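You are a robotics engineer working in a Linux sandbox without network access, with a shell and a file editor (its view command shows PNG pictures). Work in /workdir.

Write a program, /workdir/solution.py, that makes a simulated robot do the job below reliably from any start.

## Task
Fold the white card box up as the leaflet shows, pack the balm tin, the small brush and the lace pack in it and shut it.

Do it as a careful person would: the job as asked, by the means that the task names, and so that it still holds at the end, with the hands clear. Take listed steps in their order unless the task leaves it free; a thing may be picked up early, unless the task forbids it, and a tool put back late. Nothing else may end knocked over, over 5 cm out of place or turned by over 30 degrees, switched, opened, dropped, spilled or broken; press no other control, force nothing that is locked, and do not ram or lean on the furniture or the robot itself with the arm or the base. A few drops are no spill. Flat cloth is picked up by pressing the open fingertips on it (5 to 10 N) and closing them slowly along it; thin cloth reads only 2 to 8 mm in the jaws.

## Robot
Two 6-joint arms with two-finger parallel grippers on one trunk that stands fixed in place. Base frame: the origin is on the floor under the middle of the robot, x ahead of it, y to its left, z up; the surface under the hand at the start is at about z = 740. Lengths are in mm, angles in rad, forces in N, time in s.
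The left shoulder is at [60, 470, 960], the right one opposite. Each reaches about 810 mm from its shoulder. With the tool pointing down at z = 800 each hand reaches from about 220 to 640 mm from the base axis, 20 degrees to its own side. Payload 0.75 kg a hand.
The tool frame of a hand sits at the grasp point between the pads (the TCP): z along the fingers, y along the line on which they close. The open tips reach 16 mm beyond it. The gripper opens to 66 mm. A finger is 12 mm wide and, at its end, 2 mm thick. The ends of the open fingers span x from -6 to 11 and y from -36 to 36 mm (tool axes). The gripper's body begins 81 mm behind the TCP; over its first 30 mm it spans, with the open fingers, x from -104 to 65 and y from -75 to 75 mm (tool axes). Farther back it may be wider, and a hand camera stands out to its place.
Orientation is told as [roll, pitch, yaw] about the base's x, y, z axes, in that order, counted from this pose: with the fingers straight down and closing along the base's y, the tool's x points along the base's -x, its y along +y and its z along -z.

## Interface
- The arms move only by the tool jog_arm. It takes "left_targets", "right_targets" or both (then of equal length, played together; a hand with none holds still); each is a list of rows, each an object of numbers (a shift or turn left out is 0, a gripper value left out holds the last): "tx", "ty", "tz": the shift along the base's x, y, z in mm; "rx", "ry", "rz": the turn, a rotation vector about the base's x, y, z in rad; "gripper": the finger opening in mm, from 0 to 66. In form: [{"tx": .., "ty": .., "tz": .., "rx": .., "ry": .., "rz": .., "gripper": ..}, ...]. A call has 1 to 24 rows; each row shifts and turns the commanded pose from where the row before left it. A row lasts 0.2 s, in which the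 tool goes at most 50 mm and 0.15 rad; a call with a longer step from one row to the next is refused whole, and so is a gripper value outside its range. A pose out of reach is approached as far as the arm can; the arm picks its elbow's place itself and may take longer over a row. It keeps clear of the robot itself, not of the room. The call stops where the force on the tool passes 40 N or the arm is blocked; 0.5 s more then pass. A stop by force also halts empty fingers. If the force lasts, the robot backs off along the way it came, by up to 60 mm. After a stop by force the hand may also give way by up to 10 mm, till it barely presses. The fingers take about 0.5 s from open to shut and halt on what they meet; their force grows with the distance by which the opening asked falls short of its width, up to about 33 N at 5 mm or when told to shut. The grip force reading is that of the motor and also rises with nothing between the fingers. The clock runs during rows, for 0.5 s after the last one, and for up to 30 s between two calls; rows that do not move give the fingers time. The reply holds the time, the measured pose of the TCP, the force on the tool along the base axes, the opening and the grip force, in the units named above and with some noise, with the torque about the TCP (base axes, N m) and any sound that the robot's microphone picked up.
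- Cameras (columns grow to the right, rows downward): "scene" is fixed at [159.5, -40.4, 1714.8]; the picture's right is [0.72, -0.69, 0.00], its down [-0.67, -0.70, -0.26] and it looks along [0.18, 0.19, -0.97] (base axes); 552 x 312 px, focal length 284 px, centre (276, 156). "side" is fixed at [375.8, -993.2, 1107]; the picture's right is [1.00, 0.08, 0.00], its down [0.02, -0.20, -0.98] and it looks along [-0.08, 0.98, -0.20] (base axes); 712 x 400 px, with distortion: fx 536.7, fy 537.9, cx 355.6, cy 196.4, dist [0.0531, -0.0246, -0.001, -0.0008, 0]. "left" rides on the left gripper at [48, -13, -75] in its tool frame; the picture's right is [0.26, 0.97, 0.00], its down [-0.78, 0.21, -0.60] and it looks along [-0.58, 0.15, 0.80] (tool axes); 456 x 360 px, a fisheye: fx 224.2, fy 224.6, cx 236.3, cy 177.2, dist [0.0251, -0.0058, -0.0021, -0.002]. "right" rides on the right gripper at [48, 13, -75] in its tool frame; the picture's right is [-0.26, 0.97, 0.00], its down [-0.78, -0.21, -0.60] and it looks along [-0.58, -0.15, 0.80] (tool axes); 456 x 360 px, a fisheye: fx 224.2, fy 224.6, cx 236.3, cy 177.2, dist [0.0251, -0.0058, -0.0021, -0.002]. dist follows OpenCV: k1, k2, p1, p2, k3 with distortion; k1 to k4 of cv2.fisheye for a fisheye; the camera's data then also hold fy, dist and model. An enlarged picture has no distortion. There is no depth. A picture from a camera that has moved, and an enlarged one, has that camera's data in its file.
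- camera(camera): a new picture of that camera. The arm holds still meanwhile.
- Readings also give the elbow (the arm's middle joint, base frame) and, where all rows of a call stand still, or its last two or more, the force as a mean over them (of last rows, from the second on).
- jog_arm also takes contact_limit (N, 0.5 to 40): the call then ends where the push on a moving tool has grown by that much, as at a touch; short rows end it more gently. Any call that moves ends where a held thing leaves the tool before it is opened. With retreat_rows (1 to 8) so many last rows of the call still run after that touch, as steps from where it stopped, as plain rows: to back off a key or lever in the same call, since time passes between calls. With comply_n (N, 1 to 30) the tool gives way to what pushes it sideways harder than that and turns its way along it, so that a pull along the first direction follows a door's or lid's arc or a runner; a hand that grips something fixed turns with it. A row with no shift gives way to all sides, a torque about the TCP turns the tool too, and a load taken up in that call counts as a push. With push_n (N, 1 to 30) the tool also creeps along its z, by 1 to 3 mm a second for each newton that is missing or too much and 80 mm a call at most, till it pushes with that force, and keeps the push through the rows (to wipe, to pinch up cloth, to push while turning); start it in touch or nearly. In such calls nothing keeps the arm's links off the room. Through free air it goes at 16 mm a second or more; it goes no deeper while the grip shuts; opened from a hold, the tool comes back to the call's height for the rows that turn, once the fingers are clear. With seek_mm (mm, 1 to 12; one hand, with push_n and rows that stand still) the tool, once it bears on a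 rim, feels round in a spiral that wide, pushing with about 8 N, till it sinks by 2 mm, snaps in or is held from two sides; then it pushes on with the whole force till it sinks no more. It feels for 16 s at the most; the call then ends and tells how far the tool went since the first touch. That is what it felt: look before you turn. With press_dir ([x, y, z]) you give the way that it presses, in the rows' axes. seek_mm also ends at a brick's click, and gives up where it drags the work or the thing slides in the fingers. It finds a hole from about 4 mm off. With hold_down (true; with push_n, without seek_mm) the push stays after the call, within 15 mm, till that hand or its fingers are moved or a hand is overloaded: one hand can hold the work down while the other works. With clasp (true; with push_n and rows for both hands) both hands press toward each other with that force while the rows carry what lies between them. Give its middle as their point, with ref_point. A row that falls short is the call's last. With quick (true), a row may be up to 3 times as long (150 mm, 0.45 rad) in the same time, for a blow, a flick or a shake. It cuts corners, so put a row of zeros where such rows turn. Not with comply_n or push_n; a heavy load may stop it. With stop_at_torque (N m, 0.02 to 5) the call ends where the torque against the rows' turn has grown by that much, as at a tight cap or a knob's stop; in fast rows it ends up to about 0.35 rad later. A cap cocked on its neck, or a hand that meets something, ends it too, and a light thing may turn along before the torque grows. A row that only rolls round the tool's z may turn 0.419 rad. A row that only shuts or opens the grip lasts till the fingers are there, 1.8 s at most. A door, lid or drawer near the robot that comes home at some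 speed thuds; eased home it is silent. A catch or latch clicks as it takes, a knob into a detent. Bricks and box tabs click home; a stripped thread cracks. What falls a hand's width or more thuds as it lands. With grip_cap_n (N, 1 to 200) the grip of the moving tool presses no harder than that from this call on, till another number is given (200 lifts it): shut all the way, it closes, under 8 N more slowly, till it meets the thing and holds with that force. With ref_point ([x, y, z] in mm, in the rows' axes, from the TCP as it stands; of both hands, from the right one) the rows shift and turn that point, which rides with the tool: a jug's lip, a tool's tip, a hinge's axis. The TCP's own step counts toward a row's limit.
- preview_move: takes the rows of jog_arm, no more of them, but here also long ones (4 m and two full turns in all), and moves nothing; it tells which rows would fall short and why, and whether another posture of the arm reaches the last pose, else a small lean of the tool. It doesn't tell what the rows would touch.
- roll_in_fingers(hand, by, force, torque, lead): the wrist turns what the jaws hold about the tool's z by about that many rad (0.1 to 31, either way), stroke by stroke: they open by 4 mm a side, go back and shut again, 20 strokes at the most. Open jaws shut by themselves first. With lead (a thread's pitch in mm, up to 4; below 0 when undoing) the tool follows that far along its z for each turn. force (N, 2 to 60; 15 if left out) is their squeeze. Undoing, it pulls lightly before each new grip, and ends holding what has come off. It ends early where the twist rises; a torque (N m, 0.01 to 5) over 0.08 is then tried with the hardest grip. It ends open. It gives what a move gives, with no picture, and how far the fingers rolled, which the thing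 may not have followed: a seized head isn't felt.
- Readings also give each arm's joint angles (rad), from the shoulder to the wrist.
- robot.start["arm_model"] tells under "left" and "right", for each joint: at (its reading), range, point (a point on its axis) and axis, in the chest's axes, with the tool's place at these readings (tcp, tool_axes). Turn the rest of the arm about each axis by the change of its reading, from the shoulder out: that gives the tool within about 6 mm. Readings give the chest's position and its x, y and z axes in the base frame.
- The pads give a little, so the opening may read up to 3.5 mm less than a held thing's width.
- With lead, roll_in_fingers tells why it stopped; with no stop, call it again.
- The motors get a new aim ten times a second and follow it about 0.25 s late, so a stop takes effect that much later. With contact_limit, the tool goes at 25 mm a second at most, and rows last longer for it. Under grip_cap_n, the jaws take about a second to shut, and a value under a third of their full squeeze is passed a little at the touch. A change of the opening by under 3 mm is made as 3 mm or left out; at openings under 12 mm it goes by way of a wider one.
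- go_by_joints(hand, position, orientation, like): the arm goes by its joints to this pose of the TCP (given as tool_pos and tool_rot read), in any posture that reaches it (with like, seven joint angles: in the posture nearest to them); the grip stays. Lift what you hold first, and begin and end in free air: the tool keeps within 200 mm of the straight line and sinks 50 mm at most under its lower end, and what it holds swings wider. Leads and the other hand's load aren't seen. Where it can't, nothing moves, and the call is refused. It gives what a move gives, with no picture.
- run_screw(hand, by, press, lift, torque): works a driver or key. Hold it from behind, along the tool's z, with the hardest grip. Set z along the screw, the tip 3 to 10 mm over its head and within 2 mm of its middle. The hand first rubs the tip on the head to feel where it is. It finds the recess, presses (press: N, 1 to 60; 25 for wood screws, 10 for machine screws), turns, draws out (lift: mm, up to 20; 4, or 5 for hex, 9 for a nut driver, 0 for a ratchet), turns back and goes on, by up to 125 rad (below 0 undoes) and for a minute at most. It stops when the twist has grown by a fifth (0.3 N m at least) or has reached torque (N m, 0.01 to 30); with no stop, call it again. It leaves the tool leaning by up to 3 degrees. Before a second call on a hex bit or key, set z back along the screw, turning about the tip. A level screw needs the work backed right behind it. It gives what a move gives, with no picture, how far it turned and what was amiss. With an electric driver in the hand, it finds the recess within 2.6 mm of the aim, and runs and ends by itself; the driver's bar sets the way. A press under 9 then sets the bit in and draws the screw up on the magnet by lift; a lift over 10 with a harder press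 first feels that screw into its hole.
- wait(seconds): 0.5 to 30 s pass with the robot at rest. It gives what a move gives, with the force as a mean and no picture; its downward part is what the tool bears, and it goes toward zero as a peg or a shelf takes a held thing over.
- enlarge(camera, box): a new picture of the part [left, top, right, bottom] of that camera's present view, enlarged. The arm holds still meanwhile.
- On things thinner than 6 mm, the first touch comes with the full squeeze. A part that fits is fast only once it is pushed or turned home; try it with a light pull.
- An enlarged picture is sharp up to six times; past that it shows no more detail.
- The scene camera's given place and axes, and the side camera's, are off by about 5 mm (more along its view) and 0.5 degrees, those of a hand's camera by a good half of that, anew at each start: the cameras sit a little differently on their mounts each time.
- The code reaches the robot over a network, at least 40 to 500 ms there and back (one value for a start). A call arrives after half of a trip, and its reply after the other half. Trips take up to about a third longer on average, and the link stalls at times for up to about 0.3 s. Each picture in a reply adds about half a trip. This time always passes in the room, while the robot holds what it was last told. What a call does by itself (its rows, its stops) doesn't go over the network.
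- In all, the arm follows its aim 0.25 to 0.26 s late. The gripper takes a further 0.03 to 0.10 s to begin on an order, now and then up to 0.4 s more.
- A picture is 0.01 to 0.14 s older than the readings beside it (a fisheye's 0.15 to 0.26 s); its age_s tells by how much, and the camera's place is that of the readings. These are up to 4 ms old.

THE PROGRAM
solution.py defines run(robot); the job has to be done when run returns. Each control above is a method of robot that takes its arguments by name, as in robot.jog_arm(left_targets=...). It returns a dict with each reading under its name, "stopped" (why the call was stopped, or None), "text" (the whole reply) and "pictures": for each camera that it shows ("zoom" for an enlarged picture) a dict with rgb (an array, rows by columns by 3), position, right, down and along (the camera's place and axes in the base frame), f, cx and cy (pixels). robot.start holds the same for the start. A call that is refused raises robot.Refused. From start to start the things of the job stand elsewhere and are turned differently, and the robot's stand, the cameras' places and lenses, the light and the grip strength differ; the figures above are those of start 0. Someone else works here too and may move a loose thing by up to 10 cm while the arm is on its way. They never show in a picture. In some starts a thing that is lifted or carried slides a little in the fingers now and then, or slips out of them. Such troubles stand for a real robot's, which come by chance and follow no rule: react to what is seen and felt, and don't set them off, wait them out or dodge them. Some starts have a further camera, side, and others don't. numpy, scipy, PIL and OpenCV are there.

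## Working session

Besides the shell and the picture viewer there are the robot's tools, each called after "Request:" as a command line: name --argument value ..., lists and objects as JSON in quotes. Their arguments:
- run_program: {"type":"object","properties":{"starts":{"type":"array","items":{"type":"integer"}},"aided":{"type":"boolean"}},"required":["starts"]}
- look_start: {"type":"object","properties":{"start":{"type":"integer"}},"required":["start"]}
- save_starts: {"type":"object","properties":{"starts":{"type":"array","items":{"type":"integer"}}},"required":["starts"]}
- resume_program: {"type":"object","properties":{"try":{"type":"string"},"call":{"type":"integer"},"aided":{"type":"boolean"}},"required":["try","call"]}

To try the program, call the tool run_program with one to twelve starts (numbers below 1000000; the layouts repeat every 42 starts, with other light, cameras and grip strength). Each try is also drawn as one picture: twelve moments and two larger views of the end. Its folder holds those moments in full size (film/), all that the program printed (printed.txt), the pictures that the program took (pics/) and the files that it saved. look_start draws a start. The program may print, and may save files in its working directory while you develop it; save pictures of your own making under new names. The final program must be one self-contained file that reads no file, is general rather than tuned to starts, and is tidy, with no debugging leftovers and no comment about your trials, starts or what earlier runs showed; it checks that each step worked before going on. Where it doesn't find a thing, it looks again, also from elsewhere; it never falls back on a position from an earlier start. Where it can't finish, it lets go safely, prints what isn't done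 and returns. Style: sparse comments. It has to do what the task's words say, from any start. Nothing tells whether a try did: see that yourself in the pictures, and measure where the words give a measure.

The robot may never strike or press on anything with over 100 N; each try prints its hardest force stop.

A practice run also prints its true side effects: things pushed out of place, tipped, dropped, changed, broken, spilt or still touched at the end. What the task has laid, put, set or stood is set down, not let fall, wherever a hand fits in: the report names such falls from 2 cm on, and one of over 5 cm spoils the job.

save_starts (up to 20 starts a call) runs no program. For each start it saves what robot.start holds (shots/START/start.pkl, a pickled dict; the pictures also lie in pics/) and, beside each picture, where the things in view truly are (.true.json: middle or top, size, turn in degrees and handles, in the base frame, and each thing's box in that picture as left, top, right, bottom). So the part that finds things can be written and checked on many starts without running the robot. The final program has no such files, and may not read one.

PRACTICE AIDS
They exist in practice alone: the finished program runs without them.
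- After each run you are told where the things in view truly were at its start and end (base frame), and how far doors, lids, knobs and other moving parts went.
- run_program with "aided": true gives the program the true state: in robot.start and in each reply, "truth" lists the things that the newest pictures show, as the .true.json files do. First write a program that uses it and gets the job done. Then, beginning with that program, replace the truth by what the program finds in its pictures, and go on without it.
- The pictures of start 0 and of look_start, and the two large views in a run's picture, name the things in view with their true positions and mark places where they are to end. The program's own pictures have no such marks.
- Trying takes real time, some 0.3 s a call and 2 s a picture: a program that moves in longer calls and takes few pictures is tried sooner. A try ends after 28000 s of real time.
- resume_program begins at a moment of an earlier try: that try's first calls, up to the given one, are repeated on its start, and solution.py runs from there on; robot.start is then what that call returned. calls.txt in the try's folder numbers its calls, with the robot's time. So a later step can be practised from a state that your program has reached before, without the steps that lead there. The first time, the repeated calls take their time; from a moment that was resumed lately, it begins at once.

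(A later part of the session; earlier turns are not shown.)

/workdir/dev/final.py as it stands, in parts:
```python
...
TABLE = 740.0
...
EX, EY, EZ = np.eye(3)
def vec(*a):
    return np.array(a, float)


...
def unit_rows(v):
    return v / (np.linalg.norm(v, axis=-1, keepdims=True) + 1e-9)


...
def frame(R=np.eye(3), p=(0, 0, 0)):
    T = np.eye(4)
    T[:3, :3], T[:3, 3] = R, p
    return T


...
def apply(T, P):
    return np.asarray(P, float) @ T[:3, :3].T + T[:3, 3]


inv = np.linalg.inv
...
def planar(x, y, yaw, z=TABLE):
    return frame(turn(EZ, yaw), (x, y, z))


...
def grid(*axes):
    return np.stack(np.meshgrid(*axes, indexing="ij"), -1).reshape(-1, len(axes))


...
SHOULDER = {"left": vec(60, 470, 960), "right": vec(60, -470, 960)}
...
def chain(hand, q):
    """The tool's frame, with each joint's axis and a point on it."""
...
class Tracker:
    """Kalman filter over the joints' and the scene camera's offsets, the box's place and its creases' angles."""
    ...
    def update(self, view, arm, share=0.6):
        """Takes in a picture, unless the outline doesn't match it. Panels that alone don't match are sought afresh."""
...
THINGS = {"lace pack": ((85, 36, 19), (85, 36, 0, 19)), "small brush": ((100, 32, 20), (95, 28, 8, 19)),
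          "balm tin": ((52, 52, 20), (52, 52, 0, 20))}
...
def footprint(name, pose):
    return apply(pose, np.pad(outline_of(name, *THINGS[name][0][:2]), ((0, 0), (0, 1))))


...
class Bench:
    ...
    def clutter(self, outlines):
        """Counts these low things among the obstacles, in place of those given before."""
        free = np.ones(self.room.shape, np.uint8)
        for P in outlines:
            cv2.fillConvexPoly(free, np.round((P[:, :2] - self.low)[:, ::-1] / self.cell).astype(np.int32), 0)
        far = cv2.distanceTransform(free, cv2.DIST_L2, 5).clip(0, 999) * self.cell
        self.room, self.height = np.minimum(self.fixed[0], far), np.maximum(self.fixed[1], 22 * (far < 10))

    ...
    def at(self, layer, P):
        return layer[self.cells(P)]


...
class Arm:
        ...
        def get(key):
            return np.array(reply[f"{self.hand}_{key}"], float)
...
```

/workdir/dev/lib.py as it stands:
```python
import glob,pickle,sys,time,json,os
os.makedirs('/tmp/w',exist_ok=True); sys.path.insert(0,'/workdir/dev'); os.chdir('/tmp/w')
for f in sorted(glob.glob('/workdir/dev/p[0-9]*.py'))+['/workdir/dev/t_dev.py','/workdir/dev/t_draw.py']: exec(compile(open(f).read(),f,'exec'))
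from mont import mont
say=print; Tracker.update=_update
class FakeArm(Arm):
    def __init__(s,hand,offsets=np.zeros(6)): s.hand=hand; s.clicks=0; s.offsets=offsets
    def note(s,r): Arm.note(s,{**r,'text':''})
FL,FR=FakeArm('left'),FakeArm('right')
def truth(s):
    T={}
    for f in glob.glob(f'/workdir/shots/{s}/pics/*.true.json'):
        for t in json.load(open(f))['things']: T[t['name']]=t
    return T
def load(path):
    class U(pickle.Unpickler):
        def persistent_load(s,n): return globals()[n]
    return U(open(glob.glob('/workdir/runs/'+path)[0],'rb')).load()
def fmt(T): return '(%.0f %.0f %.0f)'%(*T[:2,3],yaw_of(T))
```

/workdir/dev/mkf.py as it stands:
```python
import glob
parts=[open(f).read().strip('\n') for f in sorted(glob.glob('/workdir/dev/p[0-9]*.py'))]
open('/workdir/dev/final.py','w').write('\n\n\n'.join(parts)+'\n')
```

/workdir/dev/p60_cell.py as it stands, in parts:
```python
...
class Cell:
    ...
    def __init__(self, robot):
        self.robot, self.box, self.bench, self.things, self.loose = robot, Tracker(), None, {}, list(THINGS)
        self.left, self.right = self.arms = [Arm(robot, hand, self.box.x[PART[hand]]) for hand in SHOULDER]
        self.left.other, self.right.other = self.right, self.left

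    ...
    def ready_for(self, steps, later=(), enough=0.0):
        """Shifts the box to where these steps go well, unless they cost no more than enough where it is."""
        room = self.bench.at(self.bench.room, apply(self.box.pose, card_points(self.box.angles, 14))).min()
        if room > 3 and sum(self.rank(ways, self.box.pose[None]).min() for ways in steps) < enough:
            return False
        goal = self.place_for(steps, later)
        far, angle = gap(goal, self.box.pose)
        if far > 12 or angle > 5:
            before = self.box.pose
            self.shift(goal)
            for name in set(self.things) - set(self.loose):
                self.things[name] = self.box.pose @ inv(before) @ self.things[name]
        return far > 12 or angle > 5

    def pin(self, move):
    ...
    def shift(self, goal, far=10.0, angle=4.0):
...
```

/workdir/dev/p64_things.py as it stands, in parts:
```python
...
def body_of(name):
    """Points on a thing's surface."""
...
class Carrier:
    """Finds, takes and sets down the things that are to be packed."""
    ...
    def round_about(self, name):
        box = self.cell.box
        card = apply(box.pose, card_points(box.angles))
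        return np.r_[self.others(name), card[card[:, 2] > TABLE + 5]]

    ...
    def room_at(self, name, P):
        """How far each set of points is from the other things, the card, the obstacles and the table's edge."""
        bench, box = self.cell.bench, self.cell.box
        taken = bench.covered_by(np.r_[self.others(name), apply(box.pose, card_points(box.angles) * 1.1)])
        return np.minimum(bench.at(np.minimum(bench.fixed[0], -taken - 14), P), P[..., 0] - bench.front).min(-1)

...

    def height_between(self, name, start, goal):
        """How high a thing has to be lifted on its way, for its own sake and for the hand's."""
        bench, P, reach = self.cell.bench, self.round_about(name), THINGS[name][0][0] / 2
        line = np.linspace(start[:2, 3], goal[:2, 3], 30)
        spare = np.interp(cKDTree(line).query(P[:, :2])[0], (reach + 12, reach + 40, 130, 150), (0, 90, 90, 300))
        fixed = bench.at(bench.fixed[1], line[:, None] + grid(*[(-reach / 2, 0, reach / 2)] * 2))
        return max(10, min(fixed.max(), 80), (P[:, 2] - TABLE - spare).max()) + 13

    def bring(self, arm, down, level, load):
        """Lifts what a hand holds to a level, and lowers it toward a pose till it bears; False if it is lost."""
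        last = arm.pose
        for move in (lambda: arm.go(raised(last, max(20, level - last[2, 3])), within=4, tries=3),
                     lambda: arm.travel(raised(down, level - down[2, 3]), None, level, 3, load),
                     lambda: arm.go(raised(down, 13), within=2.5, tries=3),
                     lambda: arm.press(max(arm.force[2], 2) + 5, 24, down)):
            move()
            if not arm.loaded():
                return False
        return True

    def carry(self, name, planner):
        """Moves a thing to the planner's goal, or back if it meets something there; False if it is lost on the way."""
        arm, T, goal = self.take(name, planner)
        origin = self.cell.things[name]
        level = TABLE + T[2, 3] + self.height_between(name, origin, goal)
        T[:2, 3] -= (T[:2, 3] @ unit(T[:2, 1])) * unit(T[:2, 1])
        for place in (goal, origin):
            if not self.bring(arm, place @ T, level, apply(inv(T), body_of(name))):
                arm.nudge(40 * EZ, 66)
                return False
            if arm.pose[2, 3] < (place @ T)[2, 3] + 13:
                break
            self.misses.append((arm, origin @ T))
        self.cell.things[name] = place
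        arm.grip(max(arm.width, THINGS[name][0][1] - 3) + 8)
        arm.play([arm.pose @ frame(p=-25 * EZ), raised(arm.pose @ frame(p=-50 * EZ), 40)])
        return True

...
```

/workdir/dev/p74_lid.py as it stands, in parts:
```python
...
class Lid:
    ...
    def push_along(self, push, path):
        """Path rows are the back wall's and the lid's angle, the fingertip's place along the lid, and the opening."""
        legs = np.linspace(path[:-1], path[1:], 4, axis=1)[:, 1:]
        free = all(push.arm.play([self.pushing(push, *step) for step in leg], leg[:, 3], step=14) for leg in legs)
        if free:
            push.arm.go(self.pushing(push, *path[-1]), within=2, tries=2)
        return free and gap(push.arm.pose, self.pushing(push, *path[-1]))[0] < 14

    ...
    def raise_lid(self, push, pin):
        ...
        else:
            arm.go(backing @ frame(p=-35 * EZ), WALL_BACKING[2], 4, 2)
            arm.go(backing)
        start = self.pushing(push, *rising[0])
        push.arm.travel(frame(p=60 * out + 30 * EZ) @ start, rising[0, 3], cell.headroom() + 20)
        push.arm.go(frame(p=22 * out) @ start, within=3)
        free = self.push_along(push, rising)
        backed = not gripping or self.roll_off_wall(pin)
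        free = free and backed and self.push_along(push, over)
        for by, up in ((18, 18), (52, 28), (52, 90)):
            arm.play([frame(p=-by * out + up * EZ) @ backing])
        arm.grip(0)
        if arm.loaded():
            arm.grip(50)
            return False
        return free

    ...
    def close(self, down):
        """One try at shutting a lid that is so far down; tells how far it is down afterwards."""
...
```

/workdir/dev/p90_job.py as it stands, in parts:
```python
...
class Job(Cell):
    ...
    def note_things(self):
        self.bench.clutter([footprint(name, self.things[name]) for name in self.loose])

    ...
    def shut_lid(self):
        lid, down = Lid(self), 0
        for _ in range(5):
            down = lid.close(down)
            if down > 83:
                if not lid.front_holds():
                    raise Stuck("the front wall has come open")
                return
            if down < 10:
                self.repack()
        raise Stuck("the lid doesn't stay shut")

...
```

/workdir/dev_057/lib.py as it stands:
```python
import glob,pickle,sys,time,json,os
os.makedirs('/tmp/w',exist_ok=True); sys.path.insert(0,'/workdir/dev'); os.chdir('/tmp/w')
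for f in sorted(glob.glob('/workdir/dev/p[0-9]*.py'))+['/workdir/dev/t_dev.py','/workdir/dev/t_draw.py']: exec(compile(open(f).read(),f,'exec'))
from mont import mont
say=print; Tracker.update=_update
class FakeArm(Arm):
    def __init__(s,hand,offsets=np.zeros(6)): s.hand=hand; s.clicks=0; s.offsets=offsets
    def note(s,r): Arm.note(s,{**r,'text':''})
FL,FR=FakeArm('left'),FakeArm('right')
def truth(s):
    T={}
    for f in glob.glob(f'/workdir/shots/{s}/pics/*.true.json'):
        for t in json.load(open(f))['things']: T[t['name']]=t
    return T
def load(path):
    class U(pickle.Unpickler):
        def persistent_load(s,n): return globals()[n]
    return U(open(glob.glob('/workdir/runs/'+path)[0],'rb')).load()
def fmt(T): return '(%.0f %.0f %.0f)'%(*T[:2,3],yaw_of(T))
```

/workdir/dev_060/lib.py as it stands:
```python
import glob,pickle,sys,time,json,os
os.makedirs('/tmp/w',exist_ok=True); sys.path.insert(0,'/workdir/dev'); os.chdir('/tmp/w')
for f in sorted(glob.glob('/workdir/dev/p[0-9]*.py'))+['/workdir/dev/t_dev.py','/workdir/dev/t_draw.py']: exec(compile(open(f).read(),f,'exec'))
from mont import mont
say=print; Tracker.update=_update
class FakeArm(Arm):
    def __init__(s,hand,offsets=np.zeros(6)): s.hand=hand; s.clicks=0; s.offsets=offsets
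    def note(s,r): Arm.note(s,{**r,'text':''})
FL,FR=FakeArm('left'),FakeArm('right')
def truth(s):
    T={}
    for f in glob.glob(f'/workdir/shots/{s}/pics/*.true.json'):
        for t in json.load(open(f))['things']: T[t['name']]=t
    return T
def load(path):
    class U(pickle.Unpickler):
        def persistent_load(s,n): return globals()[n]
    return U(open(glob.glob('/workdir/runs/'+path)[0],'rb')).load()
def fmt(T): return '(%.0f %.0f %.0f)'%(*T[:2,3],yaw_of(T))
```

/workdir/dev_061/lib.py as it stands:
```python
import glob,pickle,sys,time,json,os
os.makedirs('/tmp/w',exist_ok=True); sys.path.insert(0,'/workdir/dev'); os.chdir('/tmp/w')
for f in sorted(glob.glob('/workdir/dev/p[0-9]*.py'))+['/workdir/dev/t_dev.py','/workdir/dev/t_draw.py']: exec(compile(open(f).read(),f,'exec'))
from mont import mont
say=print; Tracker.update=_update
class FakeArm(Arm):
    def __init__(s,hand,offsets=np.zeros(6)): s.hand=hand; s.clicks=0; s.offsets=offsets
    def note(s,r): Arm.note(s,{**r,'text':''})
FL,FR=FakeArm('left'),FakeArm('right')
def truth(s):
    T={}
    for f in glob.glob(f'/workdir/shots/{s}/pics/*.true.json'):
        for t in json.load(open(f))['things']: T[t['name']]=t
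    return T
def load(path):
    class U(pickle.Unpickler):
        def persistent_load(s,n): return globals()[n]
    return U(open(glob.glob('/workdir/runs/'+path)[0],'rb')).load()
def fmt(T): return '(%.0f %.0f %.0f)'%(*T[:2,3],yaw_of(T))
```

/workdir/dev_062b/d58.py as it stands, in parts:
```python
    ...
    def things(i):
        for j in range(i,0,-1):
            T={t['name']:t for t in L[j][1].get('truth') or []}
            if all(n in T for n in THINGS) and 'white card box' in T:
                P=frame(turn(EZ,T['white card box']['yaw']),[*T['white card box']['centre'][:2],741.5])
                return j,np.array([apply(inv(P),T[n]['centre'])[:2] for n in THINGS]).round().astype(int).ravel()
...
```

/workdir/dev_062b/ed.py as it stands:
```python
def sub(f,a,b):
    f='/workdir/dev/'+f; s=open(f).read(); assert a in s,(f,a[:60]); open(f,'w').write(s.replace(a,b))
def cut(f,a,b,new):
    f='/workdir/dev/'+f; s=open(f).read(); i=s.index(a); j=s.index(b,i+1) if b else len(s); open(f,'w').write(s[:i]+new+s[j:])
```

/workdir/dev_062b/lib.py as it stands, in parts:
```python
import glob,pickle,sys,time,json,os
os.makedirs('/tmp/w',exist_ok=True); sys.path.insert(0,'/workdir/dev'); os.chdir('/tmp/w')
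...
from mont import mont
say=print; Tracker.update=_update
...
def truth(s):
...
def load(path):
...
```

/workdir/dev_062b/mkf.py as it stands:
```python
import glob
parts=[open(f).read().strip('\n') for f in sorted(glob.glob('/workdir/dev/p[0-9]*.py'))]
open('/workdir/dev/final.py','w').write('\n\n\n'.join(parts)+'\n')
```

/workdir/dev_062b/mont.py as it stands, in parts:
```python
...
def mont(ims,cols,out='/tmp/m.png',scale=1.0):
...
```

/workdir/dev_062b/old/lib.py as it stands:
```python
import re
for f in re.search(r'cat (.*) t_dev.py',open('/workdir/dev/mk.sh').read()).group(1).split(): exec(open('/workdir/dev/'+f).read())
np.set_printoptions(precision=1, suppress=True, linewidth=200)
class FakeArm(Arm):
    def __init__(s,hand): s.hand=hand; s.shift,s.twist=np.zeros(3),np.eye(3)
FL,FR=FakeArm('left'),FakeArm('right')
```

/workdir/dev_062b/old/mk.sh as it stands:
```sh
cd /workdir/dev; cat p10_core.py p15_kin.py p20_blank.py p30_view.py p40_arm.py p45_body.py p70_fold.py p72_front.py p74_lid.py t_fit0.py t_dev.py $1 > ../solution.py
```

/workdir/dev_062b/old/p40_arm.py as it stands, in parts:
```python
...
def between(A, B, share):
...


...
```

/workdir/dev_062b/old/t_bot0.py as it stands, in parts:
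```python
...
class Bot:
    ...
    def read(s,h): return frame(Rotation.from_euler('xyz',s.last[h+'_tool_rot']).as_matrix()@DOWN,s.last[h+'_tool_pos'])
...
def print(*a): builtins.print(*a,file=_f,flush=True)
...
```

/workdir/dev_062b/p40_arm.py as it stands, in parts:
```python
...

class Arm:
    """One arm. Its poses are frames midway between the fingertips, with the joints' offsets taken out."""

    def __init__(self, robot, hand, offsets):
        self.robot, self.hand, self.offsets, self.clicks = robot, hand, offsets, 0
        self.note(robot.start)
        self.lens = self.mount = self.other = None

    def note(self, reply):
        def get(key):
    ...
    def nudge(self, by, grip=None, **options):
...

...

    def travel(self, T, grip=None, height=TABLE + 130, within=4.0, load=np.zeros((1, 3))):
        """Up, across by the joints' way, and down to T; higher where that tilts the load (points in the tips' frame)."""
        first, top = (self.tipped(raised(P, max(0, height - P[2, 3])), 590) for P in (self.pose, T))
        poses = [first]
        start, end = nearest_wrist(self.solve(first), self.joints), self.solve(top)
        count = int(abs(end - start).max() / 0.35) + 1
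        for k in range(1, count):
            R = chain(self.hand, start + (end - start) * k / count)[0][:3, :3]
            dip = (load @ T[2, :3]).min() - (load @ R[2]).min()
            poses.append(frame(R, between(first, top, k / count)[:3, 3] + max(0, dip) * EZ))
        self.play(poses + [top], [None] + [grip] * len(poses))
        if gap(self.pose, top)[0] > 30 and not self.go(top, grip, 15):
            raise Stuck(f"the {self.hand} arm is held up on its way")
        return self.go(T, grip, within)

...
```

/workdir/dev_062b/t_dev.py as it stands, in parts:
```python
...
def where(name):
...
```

```bash
cd /workdir/dev; rm -rf /workdir/dev_065; cp -r /workdir/dev /workdir/dev_065; python3 - <<'E'
exec(open('/workdir/dev/ed.py').read())
f='p40_arm.py'
sub(f,'''within=4.0, load=np.zeros((1, 3))):
        """Up, across by the joints' way, and down to T; higher where that tilts the load (points in the tips' frame)."""
''','''within=4.0, load=np.zeros((1, 3)), bow=np.zeros(3)):
        """Up, across by the joints' way, and down to T.

        It goes higher where that tilts the load (points in the tips' frame); bow shifts the middle of the way.
        """
''')
sub(f,'''        count = int(abs(end - start).max() / 0.35) + 1
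        for k in range(1, count):
            R = chain(self.hand, start + (end - start) * k / count)[0][:3, :3]
''','''        count = int(max(abs(end - start).max() / 0.35, np.linalg.norm(bow) / 18)) + 1
        for share in np.arange(1, count) / count:
            R = chain(self.hand, start + (end - start) * share)[0][:3, :3]
''')
sub(f,"poses.append(frame(R, between(first, top, k / count)[:3, 3] + max(0, dip) * EZ))",
      "poses.append(frame(R, on_bow(first[:3, 3], top[:3, 3], bow, share) + max(0, dip) * EZ))")
sub(f,'''class Arm:
''','''def on_bow(start, end, bow, share):
    return start + share * (end - start) + 4 * share * (1 - share) * bow


class Arm:
''')
f='p64_things.py'
cut(f,"    def height_between(self, name, start, goal):","        spare = np.interp(",'''    def way_between(self, name, arm, start, end):
        """The bow that takes a thing past what stands on the table rather than over it, and the points on it."""
        bench, reach = self.cell.bench, THINGS[name][0][0] / 2
        bows = np.arange(-160, 161, 20.0)[:, None] * unit_rows(np.cross(end - start, EZ))
        lines = on_bow(start, end, bows[:, None], np.linspace(0, 1, 30)[:, None])
        rooms = bench.at(bench.fixed[0], lines), self.room_at(name, lines[:, :, None])
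        crowding = sum(weight * (reach + 15 - room).clip(0, 70) ** 2 for weight, room in zip((3, 1), rooms))
        tall = bench.at(bench.fixed[1], lines[:, :, None] + grid((-85, 0, 85), (-85, 0, 85), [0])).max(2) > 120
        far = np.linalg.norm((lines - SHOULDER[arm.hand])[..., :2], axis=2)
        stretch = (far.max(1) - max(520, *far[0, [0, -1]])).clip(0)
        steps = np.linalg.norm(np.gradient(lines, axis=1), axis=2)
        best = (((1 + crowding / 800 + 20 * tall) * steps).sum(1) + stretch ** 2).argmin()
        return bows[best], lines[best, :, :2]

    def height_along(self, name, line):
        """How high a thing has to be lifted on its way, for its own sake and for the hand's."""
        bench, P, reach = self.cell.bench, self.round_about(name), THINGS[name][0][0] / 2
''')
sub(f,"def bring(self, arm, down, level, load):","def bring(self, arm, down, level, load, bow):")
sub(f,"None, level, 3, load),","None, level, 3, load, bow),")
sub(f,"        level = TABLE + T[2, 3] + self.height_between(name, origin, goal)\n",
'''        bow, line = self.way_between(name, arm, origin[:3, 3], goal[:3, 3])
        level = TABLE + T[2, 3] + self.height_along(name, line)
''')
sub(f,"apply(inv(T), body_of(name))):","apply(inv(T), body_of(name)), bow):")
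f='p60_cell.py'
sub(f,'''            before = self.box.pose
            self.shift(goal)
            for name in set(self.things) - set(self.loose):
                self.things[name] = self.box.pose @ inv(before) @ self.things[name]
        return far > 12 or angle > 5
''','''            contents = self.contents()
            self.shift(goal)
            self.take_along(contents)
        return far > 12 or angle > 5

    def contents(self):
        """The things that lie on the box's floor, in the box's frame."""
        local = {name: inv(self.box.pose) @ T for name, T in self.things.items()}
        return {name: T for name, T in local.items() if (abs(T[:2, 3]) < (90, 70)).all()}

    def take_along(self, contents):
        self.things.update({name: self.box.pose @ T for name, T in contents.items()})
''')
sub(f,"self.robot, self.box, self.bench, self.things, self.loose = robot, Tracker(), None, {}, list(THINGS)","self.robot, self.box, self.bench, self.things = robot, Tracker(), None, {}")
f='p90_job.py'
sub(f,"        self.bench.clutter([footprint(name, self.things[name]) for name in self.loose])",
      "        self.bench.clutter([footprint(name, T) for name, T in self.things.items() if name not in self.contents()])")
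s=open(f).read().replace('self.loose','loose'); open(f,'w').write(s)
sub(f,'''            down = lid.close(down)
''','''            contents = self.contents()
            down = lid.close(down)
            self.take_along(contents)
''')
f='p74_lid.py'
sub(f,'''        free = free and backed and self.push_along(push, over)
''','''        free = free and backed and self.push_along(push, over)
        if not free:
            push.arm.nudge(110 * out + 40 * EZ, step=14)
''')
E
grep -n "loose" p*.py; sed -n '/def way_between/,/def bring/p' p64_things.py; sed -n '/def raise_lid/,/def white_share/p' p74_lid.py; cat t_draw.py | head -30
```

```text
p35_track.py:121:        loose = [name for name in HINGES if self.doubt(name) > 3]
p35_track.py:123:        for name in loose * (2 if len(loose) > 1 else 1):
p60_cell.py:88:        for far, angle, loose, share in ((6, 2, 0, 0.6), (25, 10, 6, 0.6), (70, 25, 12, 0.6), (25, 10, 0, 0.5)):
p60_cell.py:90:            self.box.shaken([name for name in HINGES if name != "top"], loose)
p60_cell.py:175:        """Finds the loose things and the bare table."""
p90_job.py:92:            loose = [name for name in BERTHS if not carrier.is_packed(name, 6 if stowed.count(name) > 1 else slack)]
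p90_job.py:94:            if not loose:
p90_job.py:96:            name = loose[0]
p90_job.py:97:            steps = {other: carrier.stowing(other) for other in loose}
p90_job.py:110:        raise Stuck(f"the {loose[0]} doesn't lie in the box")
    def way_between(self, name, arm, start, end):
        """The bow that takes a thing past what stands on the table rather than over it, and the points on it."""
        bench, reach = self.cell.bench, THINGS[name][0][0] / 2
        bows = np.arange(-160, 161, 20.0)[:, None] * unit_rows(np.cross(end - start, EZ))
        lines = on_bow(start, end, bows[:, None], np.linspace(0, 1, 30)[:, None])
        rooms = bench.at(bench.fixed[0], lines), self.room_at(name, lines[:, :, None])
        crowding = sum(weight * (reach + 15 - room).clip(0, 70) ** 2 for weight, room in zip((3, 1), rooms))
        tall = bench.at(bench.fixed[1], lines[:, :, None] + grid((-85, 0, 85), (-85, 0, 85), [0])).max(2) > 120
        far = np.linalg.norm((lines - SHOULDER[arm.hand])[..., :2], axis=2)
        stretch = (far.max(1) - max(520, *far[0, [0, -1]])).clip(0)
        steps = np.linalg.norm(np.gradient(lines, axis=1), axis=2)
        best = (((1 + crowding / 800 + 20 * tall) * steps).sum(1) + stretch ** 2).argmin()
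        return bows[best], lines[best, :, :2]

    def height_along(self, name, line):
        """How high a thing has to be lifted on its way, for its own sake and for the hand's."""
        bench, P, reach = self.cell.bench, self.round_about(name), THINGS[name][0][0] / 2
        spare = np.interp(cKDTree(line).query(P[:, :2])[0], (reach + 12, reach + 40, 130, 150), (0, 90, 90, 300))
        fixed = bench.at(bench.fixed[1], line[:, None] + grid(*[(-reach / 2, 0, reach / 2)] * 2))
        return max(10, min(fixed.max(), 80), (P[:, 2] - TABLE - spare).max()) + 13

    def bring(self, arm, down, level, load, bow):
    def raise_lid(self, push, pin):
        """Pushes the lid up and over. The other hand grips the front wall, then leans away and only backs it."""
        cell, box, arm = self.cell, self.cell.box, pin.arm
        cell.park(push.arm)
        cell.hover(arm, self.local(pin, (150, 0, 130), 10), 50)
        (rising, over), out, backing = self.push_paths(), box.pose[:3, 1], self.hand(pin, *WALL_BACKING)
        gripping = self.down() < 18
        if gripping:
            arm.go(raised(self.hand(pin, *WALL_GRIP), 40), 30, 2, 3)
            arm.go(self.hand(pin, *WALL_GRIP), within=2, tries=3)
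            arm.grip(0, 30)
            if not 5 < arm.width < 16:
                arm.nudge(70 * EZ, 30)
                return False
        else:
            arm.go(backing @ frame(p=-35 * EZ), WALL_BACKING[2], 4, 2)
            arm.go(backing)
        start = self.pushing(push, *rising[0])
        push.arm.travel(frame(p=60 * out + 30 * EZ) @ start, rising[0, 3], cell.headroom() + 20)
        push.arm.go(frame(p=22 * out) @ start, within=3)
        free = self.push_along(push, rising)
        backed = not gripping or self.roll_off_wall(pin)
        free = free and backed and self.push_along(push, over)
        if not free:
            push.arm.nudge(110 * out + 40 * EZ, step=14)
        for by, up in ((18, 18), (52, 28), (52, 90)):
            arm.play([frame(p=-by * out + up * EZ) @ backing])
        arm.grip(0)
        if arm.loaded():
            arm.grip(50)
            return False
        return free

    def white_share(self, view, xs, ys):
def overlay(tr,view,arm,white=False):
    im=view.rgb[:,:,::-1]; im=np.clip(im*(220/np.percentile(im,98)),0,255).astype(np.uint8)
    if white:
        w=whiteness(view); im=np.repeat((np.nan_to_num(w)*200).astype(np.uint8)[...,None],3,2); im[np.isnan(w)]=(90,0,0)
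    im=np.ascontiguousarray(im); cam,_=tr.camera(view.pose,arm); C=inv(cam)@tr.pose
    P=card_borders(panel_frames(tr.angles),inv(C)[:3,3],view.focal[0])[0]
    for u in view.pixel(apply(C,P)):
        if view.inside(u): im[int(round(u[1])),int(round(u[0]))]=(0,0,255); im[int(round(u[1])),int(round(u[0]))+1]=(0,0,255)
    return im
```

```bash
cd /workdir/dev; cat > d66.py <<'E'
exec(open('/workdir/dev/lib.py').read())
import re
ims=[]
for run in sys.argv[1:]:
    d='/workdir/runs/'+run; out=open(d+'/out.txt').read(); L=pickle.load(open(d+'/log.pkl','rb')); T={}; S=[]
    j=load(run+'/mark_cal.pkl')['job']; c=Carrier(j); b=j.bench; x=None; X=[]
    for n,r in L:
        for t in r.get('truth') or []: T[t['name']]=t
        if 'fit' in r: x=r['fit'][1]
        S.append(dict(T)); X.append(x)
    im=np.dstack([np.where(b.fixed[0]>0,230,200)-b.fixed[1].clip(0,280)*0.65]*3).astype(np.uint8); im=cv2.resize(im,None,fx=2,fy=2); txt=[]
    px=lambda P:np.round((np.array(P)[...,:2]-b.low)[...,::-1]/1.5).astype(np.int32)
    D=np.array([t['centre'][:2] for n,t in S[60].items() if 'cream' in n])
    for p in D: cv2.circle(im,tuple(map(int,px(p))),9,(0,0,255),1)
    for m in re.finditer(r'#(\d+) #(\d+) bring (.) (\w+).*\n(?:.*\n)*?#\d+ #\d+ carry (\w+ \w+)',out):
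        i0,i1,name=int(m.group(1)),int(m.group(2)),m.group(5); h={'l':'left','r':'right'}[m.group(3)]
        P=np.array([L[i][1][h+'_tool_pos'] for i in range(i0,i1+1) if h+'_tool_pos' in L[i][1]])
        j.box.x[:]=X[i0]
        for k in THINGS: j.things[k]=planar(*S[i0][k]['centre'][:2],S[i0][k]['yaw'])
        a,e=j.things[name][:3,3],vec(*P[-1,:2],740); t=time.time()
        bow,line=c.way_between(name,getattr(j,h),a,e); t=time.time()-t; st=np.linspace(a[:2],e[:2],30)
        col={'s':(0,90,160),'l':(255,60,0),'b':(0,150,0)}[name[0]]
        cv2.polylines(im,[px(line)],False,col,2); cv2.circle(im,tuple(map(int,px(a))),4,col,-1)
        f=lambda l:np.linalg.norm(l[:,None]-D,axis=2).min()
        txt.append('%s bow%.0f d%.0f>%.0f h%.0f>%.0f'%(name[0],np.linalg.norm(bow),f(st),f(line),c.height_along(name,st),c.height_along(name,line)))
    print(run[-7:],' | '.join(txt),'%.2fs'%t); ims.append(np.ascontiguousarray(im[20:460,20:620][::-1,::-1]))
mont(ims,3,scale=1.0)
E
python3 d66.py 065_start45 065_start47 065_start62 065_start77 065_start78 062_start56 065_start44 065_start48 065_start43
```

```text
start45 s bow100 d2>48 h73>73 | l bow0 d105>105 h23>23 | l bow60 d11>42 h73>73 | b bow60 d252>207 h23>23 | s bow100 d9>54 h73>66 | l bow60 d8>54 h73>64 | b bow40 d246>207 h31>31 | b bow20 d168>168 h64>64 0.00s
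start47 s bow40 d18>55 h73>73 | b bow20 d39>56 h73>23 | s bow60 d13>52 h73>73 | l bow20 d113>113 h64>64 | b bow20 d27>46 h73>65 | b bow0 d231>231 h73>73 0.00s
start62 s bow60 d14>60 h73>73 | b bow0 d72>72 h23>23 | l bow20 d159>157 h23>23 | l bow80 d16>48 h73>73 | s bow0 d38>38 h73>73 | l bow60 d2>58 h73>65 | b bow20 d78>78 h65>65 0.00s
start77 l bow20 d59>71 h23>23 | b bow20 d160>148 h23>23 | s bow40 d210>207 h23>23 | s bow40 d34>63 h73>32 | s bow0 d51>51 h73>73 | s bow20 d42>59 h73>46 | s bow0 d114>114 h65>65 | l bow80 d77>53 h65>65 | b bow20 d178>180 h64>64 0.00s
start78 s bow20 d83>78 h32>32 | l bow0 d178>178 h23>23 | l bow0 d72>72 h23>23 | b bow60 d13>46 h73>40 | s bow60 d91>76 h65>65 | l bow0 d70>70 h65>65 | b bow40 d27>54 h73>64 0.00s
start56 l bow0 d75>75 h23>23 | s bow20 d158>158 h33>23 | s bow60 d19>74 h73>32 | b bow20 d12>31 h73>73 | s bow20 d43>60 h73>65 | l bow60 d81>58 h65>65 | b bow60 d45>104 h66>64 0.00s
start44 l bow0 d86>86 h23>23 | s bow60 d42>85 h73>32 | b bow0 d157>157 h32>32 | s bow20 d56>68 h73>73 | l bow80 d94>84 h65>65 | b bow20 d160>167 h65>64 | b bow0 d409>409 h74>74 0.01s
start48 b bow20 d41>59 h40>23 | s bow0 d249>249 h23>23 | s bow0 d313>313 h68>68 | s bow40 d208>208 h157>136 | l bow0 d54>54 h29>29 | l bow20 d71>71 h65>65 | b bow0 d53>53 h65>65 0.01s
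start43 s bow0 d73>73 h23>23 | b bow0 d56>56 h23>23 | l bow0 d278>278 h23>23 | s bow60 d83>67 h65>65 | l bow0 d273>273 h61>61 | l bow20 d236>236 h124>111 | b bow0 d43>43 h65>65 0.01s
```

```bash
cd /workdir/dev; python3 mkf.py; python3 chk.py final.py; python3 -m py_compile final.py; wc final.py; awk 'length>130' final.py | head; diff <(cat /workdir/dev_065/p*.py) <(cat p*.py)
```

```text
unused top ['run']
unused methods []
unused attrs set()
[]
blank runs []
  2296  13823 113048 final.py
738a739,742
> def on_bow(start, end, bow, share):
>     return start + share * (end - start) + 4 * share * (1 - share) * bow
> 
> 
844,845c848,852
<     def travel(self, T, grip=None, height=TABLE + 130, within=4.0, load=np.zeros((1, 3))):
<         """Up, across by the joints' way, and down to T; higher where that tilts the load (points in the tips' frame)."""
---
>     def travel(self, T, grip=None, height=TABLE + 130, within=4.0, load=np.zeros((1, 3)), bow=np.zeros(3)):
>         """Up, across by the joints' way, and down to T.
> 
>         It goes higher where that tilts the load (points in the tips' frame); bow shifts the middle of the way.
>         """
849,851c856,858
<         count = int(abs(end - start).max() / 0.35) + 1
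<         for k in range(1, count):
<             R = chain(self.hand, start + (end - start) * k / count)[0][:3, :3]
---
>         count = int(max(abs(end - start).max() / 0.35, np.linalg.norm(bow) / 18)) + 1
>         for share in np.arange(1, count) / count:
>             R = chain(self.hand, start + (end - start) * share)[0][:3, :3]
853c860
<             poses.append(frame(R, between(first, top, k / count)[:3, 3] + max(0, dip) * EZ))
---
>             poses.append(frame(R, on_bow(first[:3, 3], top[:3, 3], bow, share) + max(0, dip) * EZ))
960c967
<         self.robot, self.box, self.bench, self.things, self.loose = robot, Tracker(), None, {}, list(THINGS)
---
>         self.robot, self.box, self.bench, self.things = robot, Tracker(), None, {}
1149c1156
<             before = self.box.pose
---
>             contents = self.contents()
1151,1152c1158
<             for name in set(self.things) - set(self.loose):
<                 self.things[name] = self.box.pose @ inv(before) @ self.things[name]
---
>             self.take_along(contents)
1154a1161,1168
>     def contents(self):
>         """The things that lie on the box's floor, in the box's frame."""
>         local = {name: inv(self.box.pose) @ T for name, T in self.things.items()}
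>         return {name: T for name, T in local.items() if (abs(T[:2, 3]) < (90, 70)).all()}
> 
>     def take_along(self, contents):
>         self.things.update({name: self.box.pose @ T for name, T in contents.items()})
> 
1452c1466,1480
<     def height_between(self, name, start, goal):
---
>     def way_between(self, name, arm, start, end):
>         """The bow that takes a thing past what stands on the table rather than over it, and the points on it."""
>         bench, reach = self.cell.bench, THINGS[name][0][0] / 2
>         bows = np.arange(-160, 161, 20.0)[:, None] * unit_rows(np.cross(end - start, EZ))
>         lines = on_bow(start, end, bows[:, None], np.linspace(0, 1, 30)[:, None])
>         rooms = bench.at(bench.fixed[0], lines), self.room_at(name, lines[:, :, None])
>         crowding = sum(weight * (reach + 15 - room).clip(0, 70) ** 2 for weight, room in zip((3, 1), rooms))
>         tall = bench.at(bench.fixed[1], lines[:, :, None] + grid((-85, 0, 85), (-85, 0, 85), [0])).max(2) > 120
>         far = np.linalg.norm((lines - SHOULDER[arm.hand])[..., :2], axis=2)
>         stretch = (far.max(1) - max(520, *far[0, [0, -1]])).clip(0)
>         steps = np.linalg.norm(np.gradient(lines, axis=1), axis=2)
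>         best = (((1 + crowding / 800 + 20 * tall) * steps).sum(1) + stretch ** 2).argmin()
>         return bows[best], lines[best, :, :2]
> 
>     def height_along(self, name, line):
1455d1482
<         line = np.linspace(start[:2, 3], goal[:2, 3], 30)
1460c1487
<     def bring(self, arm, down, level, load):
---
>     def bring(self, arm, down, level, load, bow):
1464c1491
<                      lambda: arm.travel(raised(down, level - down[2, 3]), None, level, 3, load),
---
>                      lambda: arm.travel(raised(down, level - down[2, 3]), None, level, 3, load, bow),
1476c1503,1504
<         level = TABLE + T[2, 3] + self.height_between(name, origin, goal)
---
>         bow, line = self.way_between(name, arm, origin[:3, 3], goal[:3, 3])
>         level = TABLE + T[2, 3] + self.height_along(name, line)
1479c1507
<             if not self.bring(arm, place @ T, level, apply(inv(T), body_of(name))):
---
>             if not self.bring(arm, place @ T, level, apply(inv(T), body_of(name)), bow):
2003a2032,2033
>         if not free:
>             push.arm.nudge(110 * out + 40 * EZ, step=14)
2116c2146
<         self.bench.clutter([footprint(name, self.things[name]) for name in self.loose])
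---
>         self.bench.clutter([footprint(name, T) for name, T in self.things.items() if name not in self.contents()])
2193c2223
<             self.loose = [name for name in BERTHS if not carrier.is_packed(name, 6 if stowed.count(name) > 1 else slack)]
---
>             loose = [name for name in BERTHS if not carrier.is_packed(name, 6 if stowed.count(name) > 1 else slack)]
2195c2225
<             if not self.loose:
---
>             if not loose:
2197,2198c2227,2228
<             name = self.loose[0]
<             steps = {other: carrier.stowing(other) for other in self.loose}
---
>             name = loose[0]
>             steps = {other: carrier.stowing(other) for other in loose}
2211c2241
<         raise Stuck(f"the {self.loose[0]} doesn't lie in the box")
---
>         raise Stuck(f"the {loose[0]} doesn't lie in the box")
2222a2253
>             contents = self.contents()
2223a2255
>             self.take_along(contents)
```

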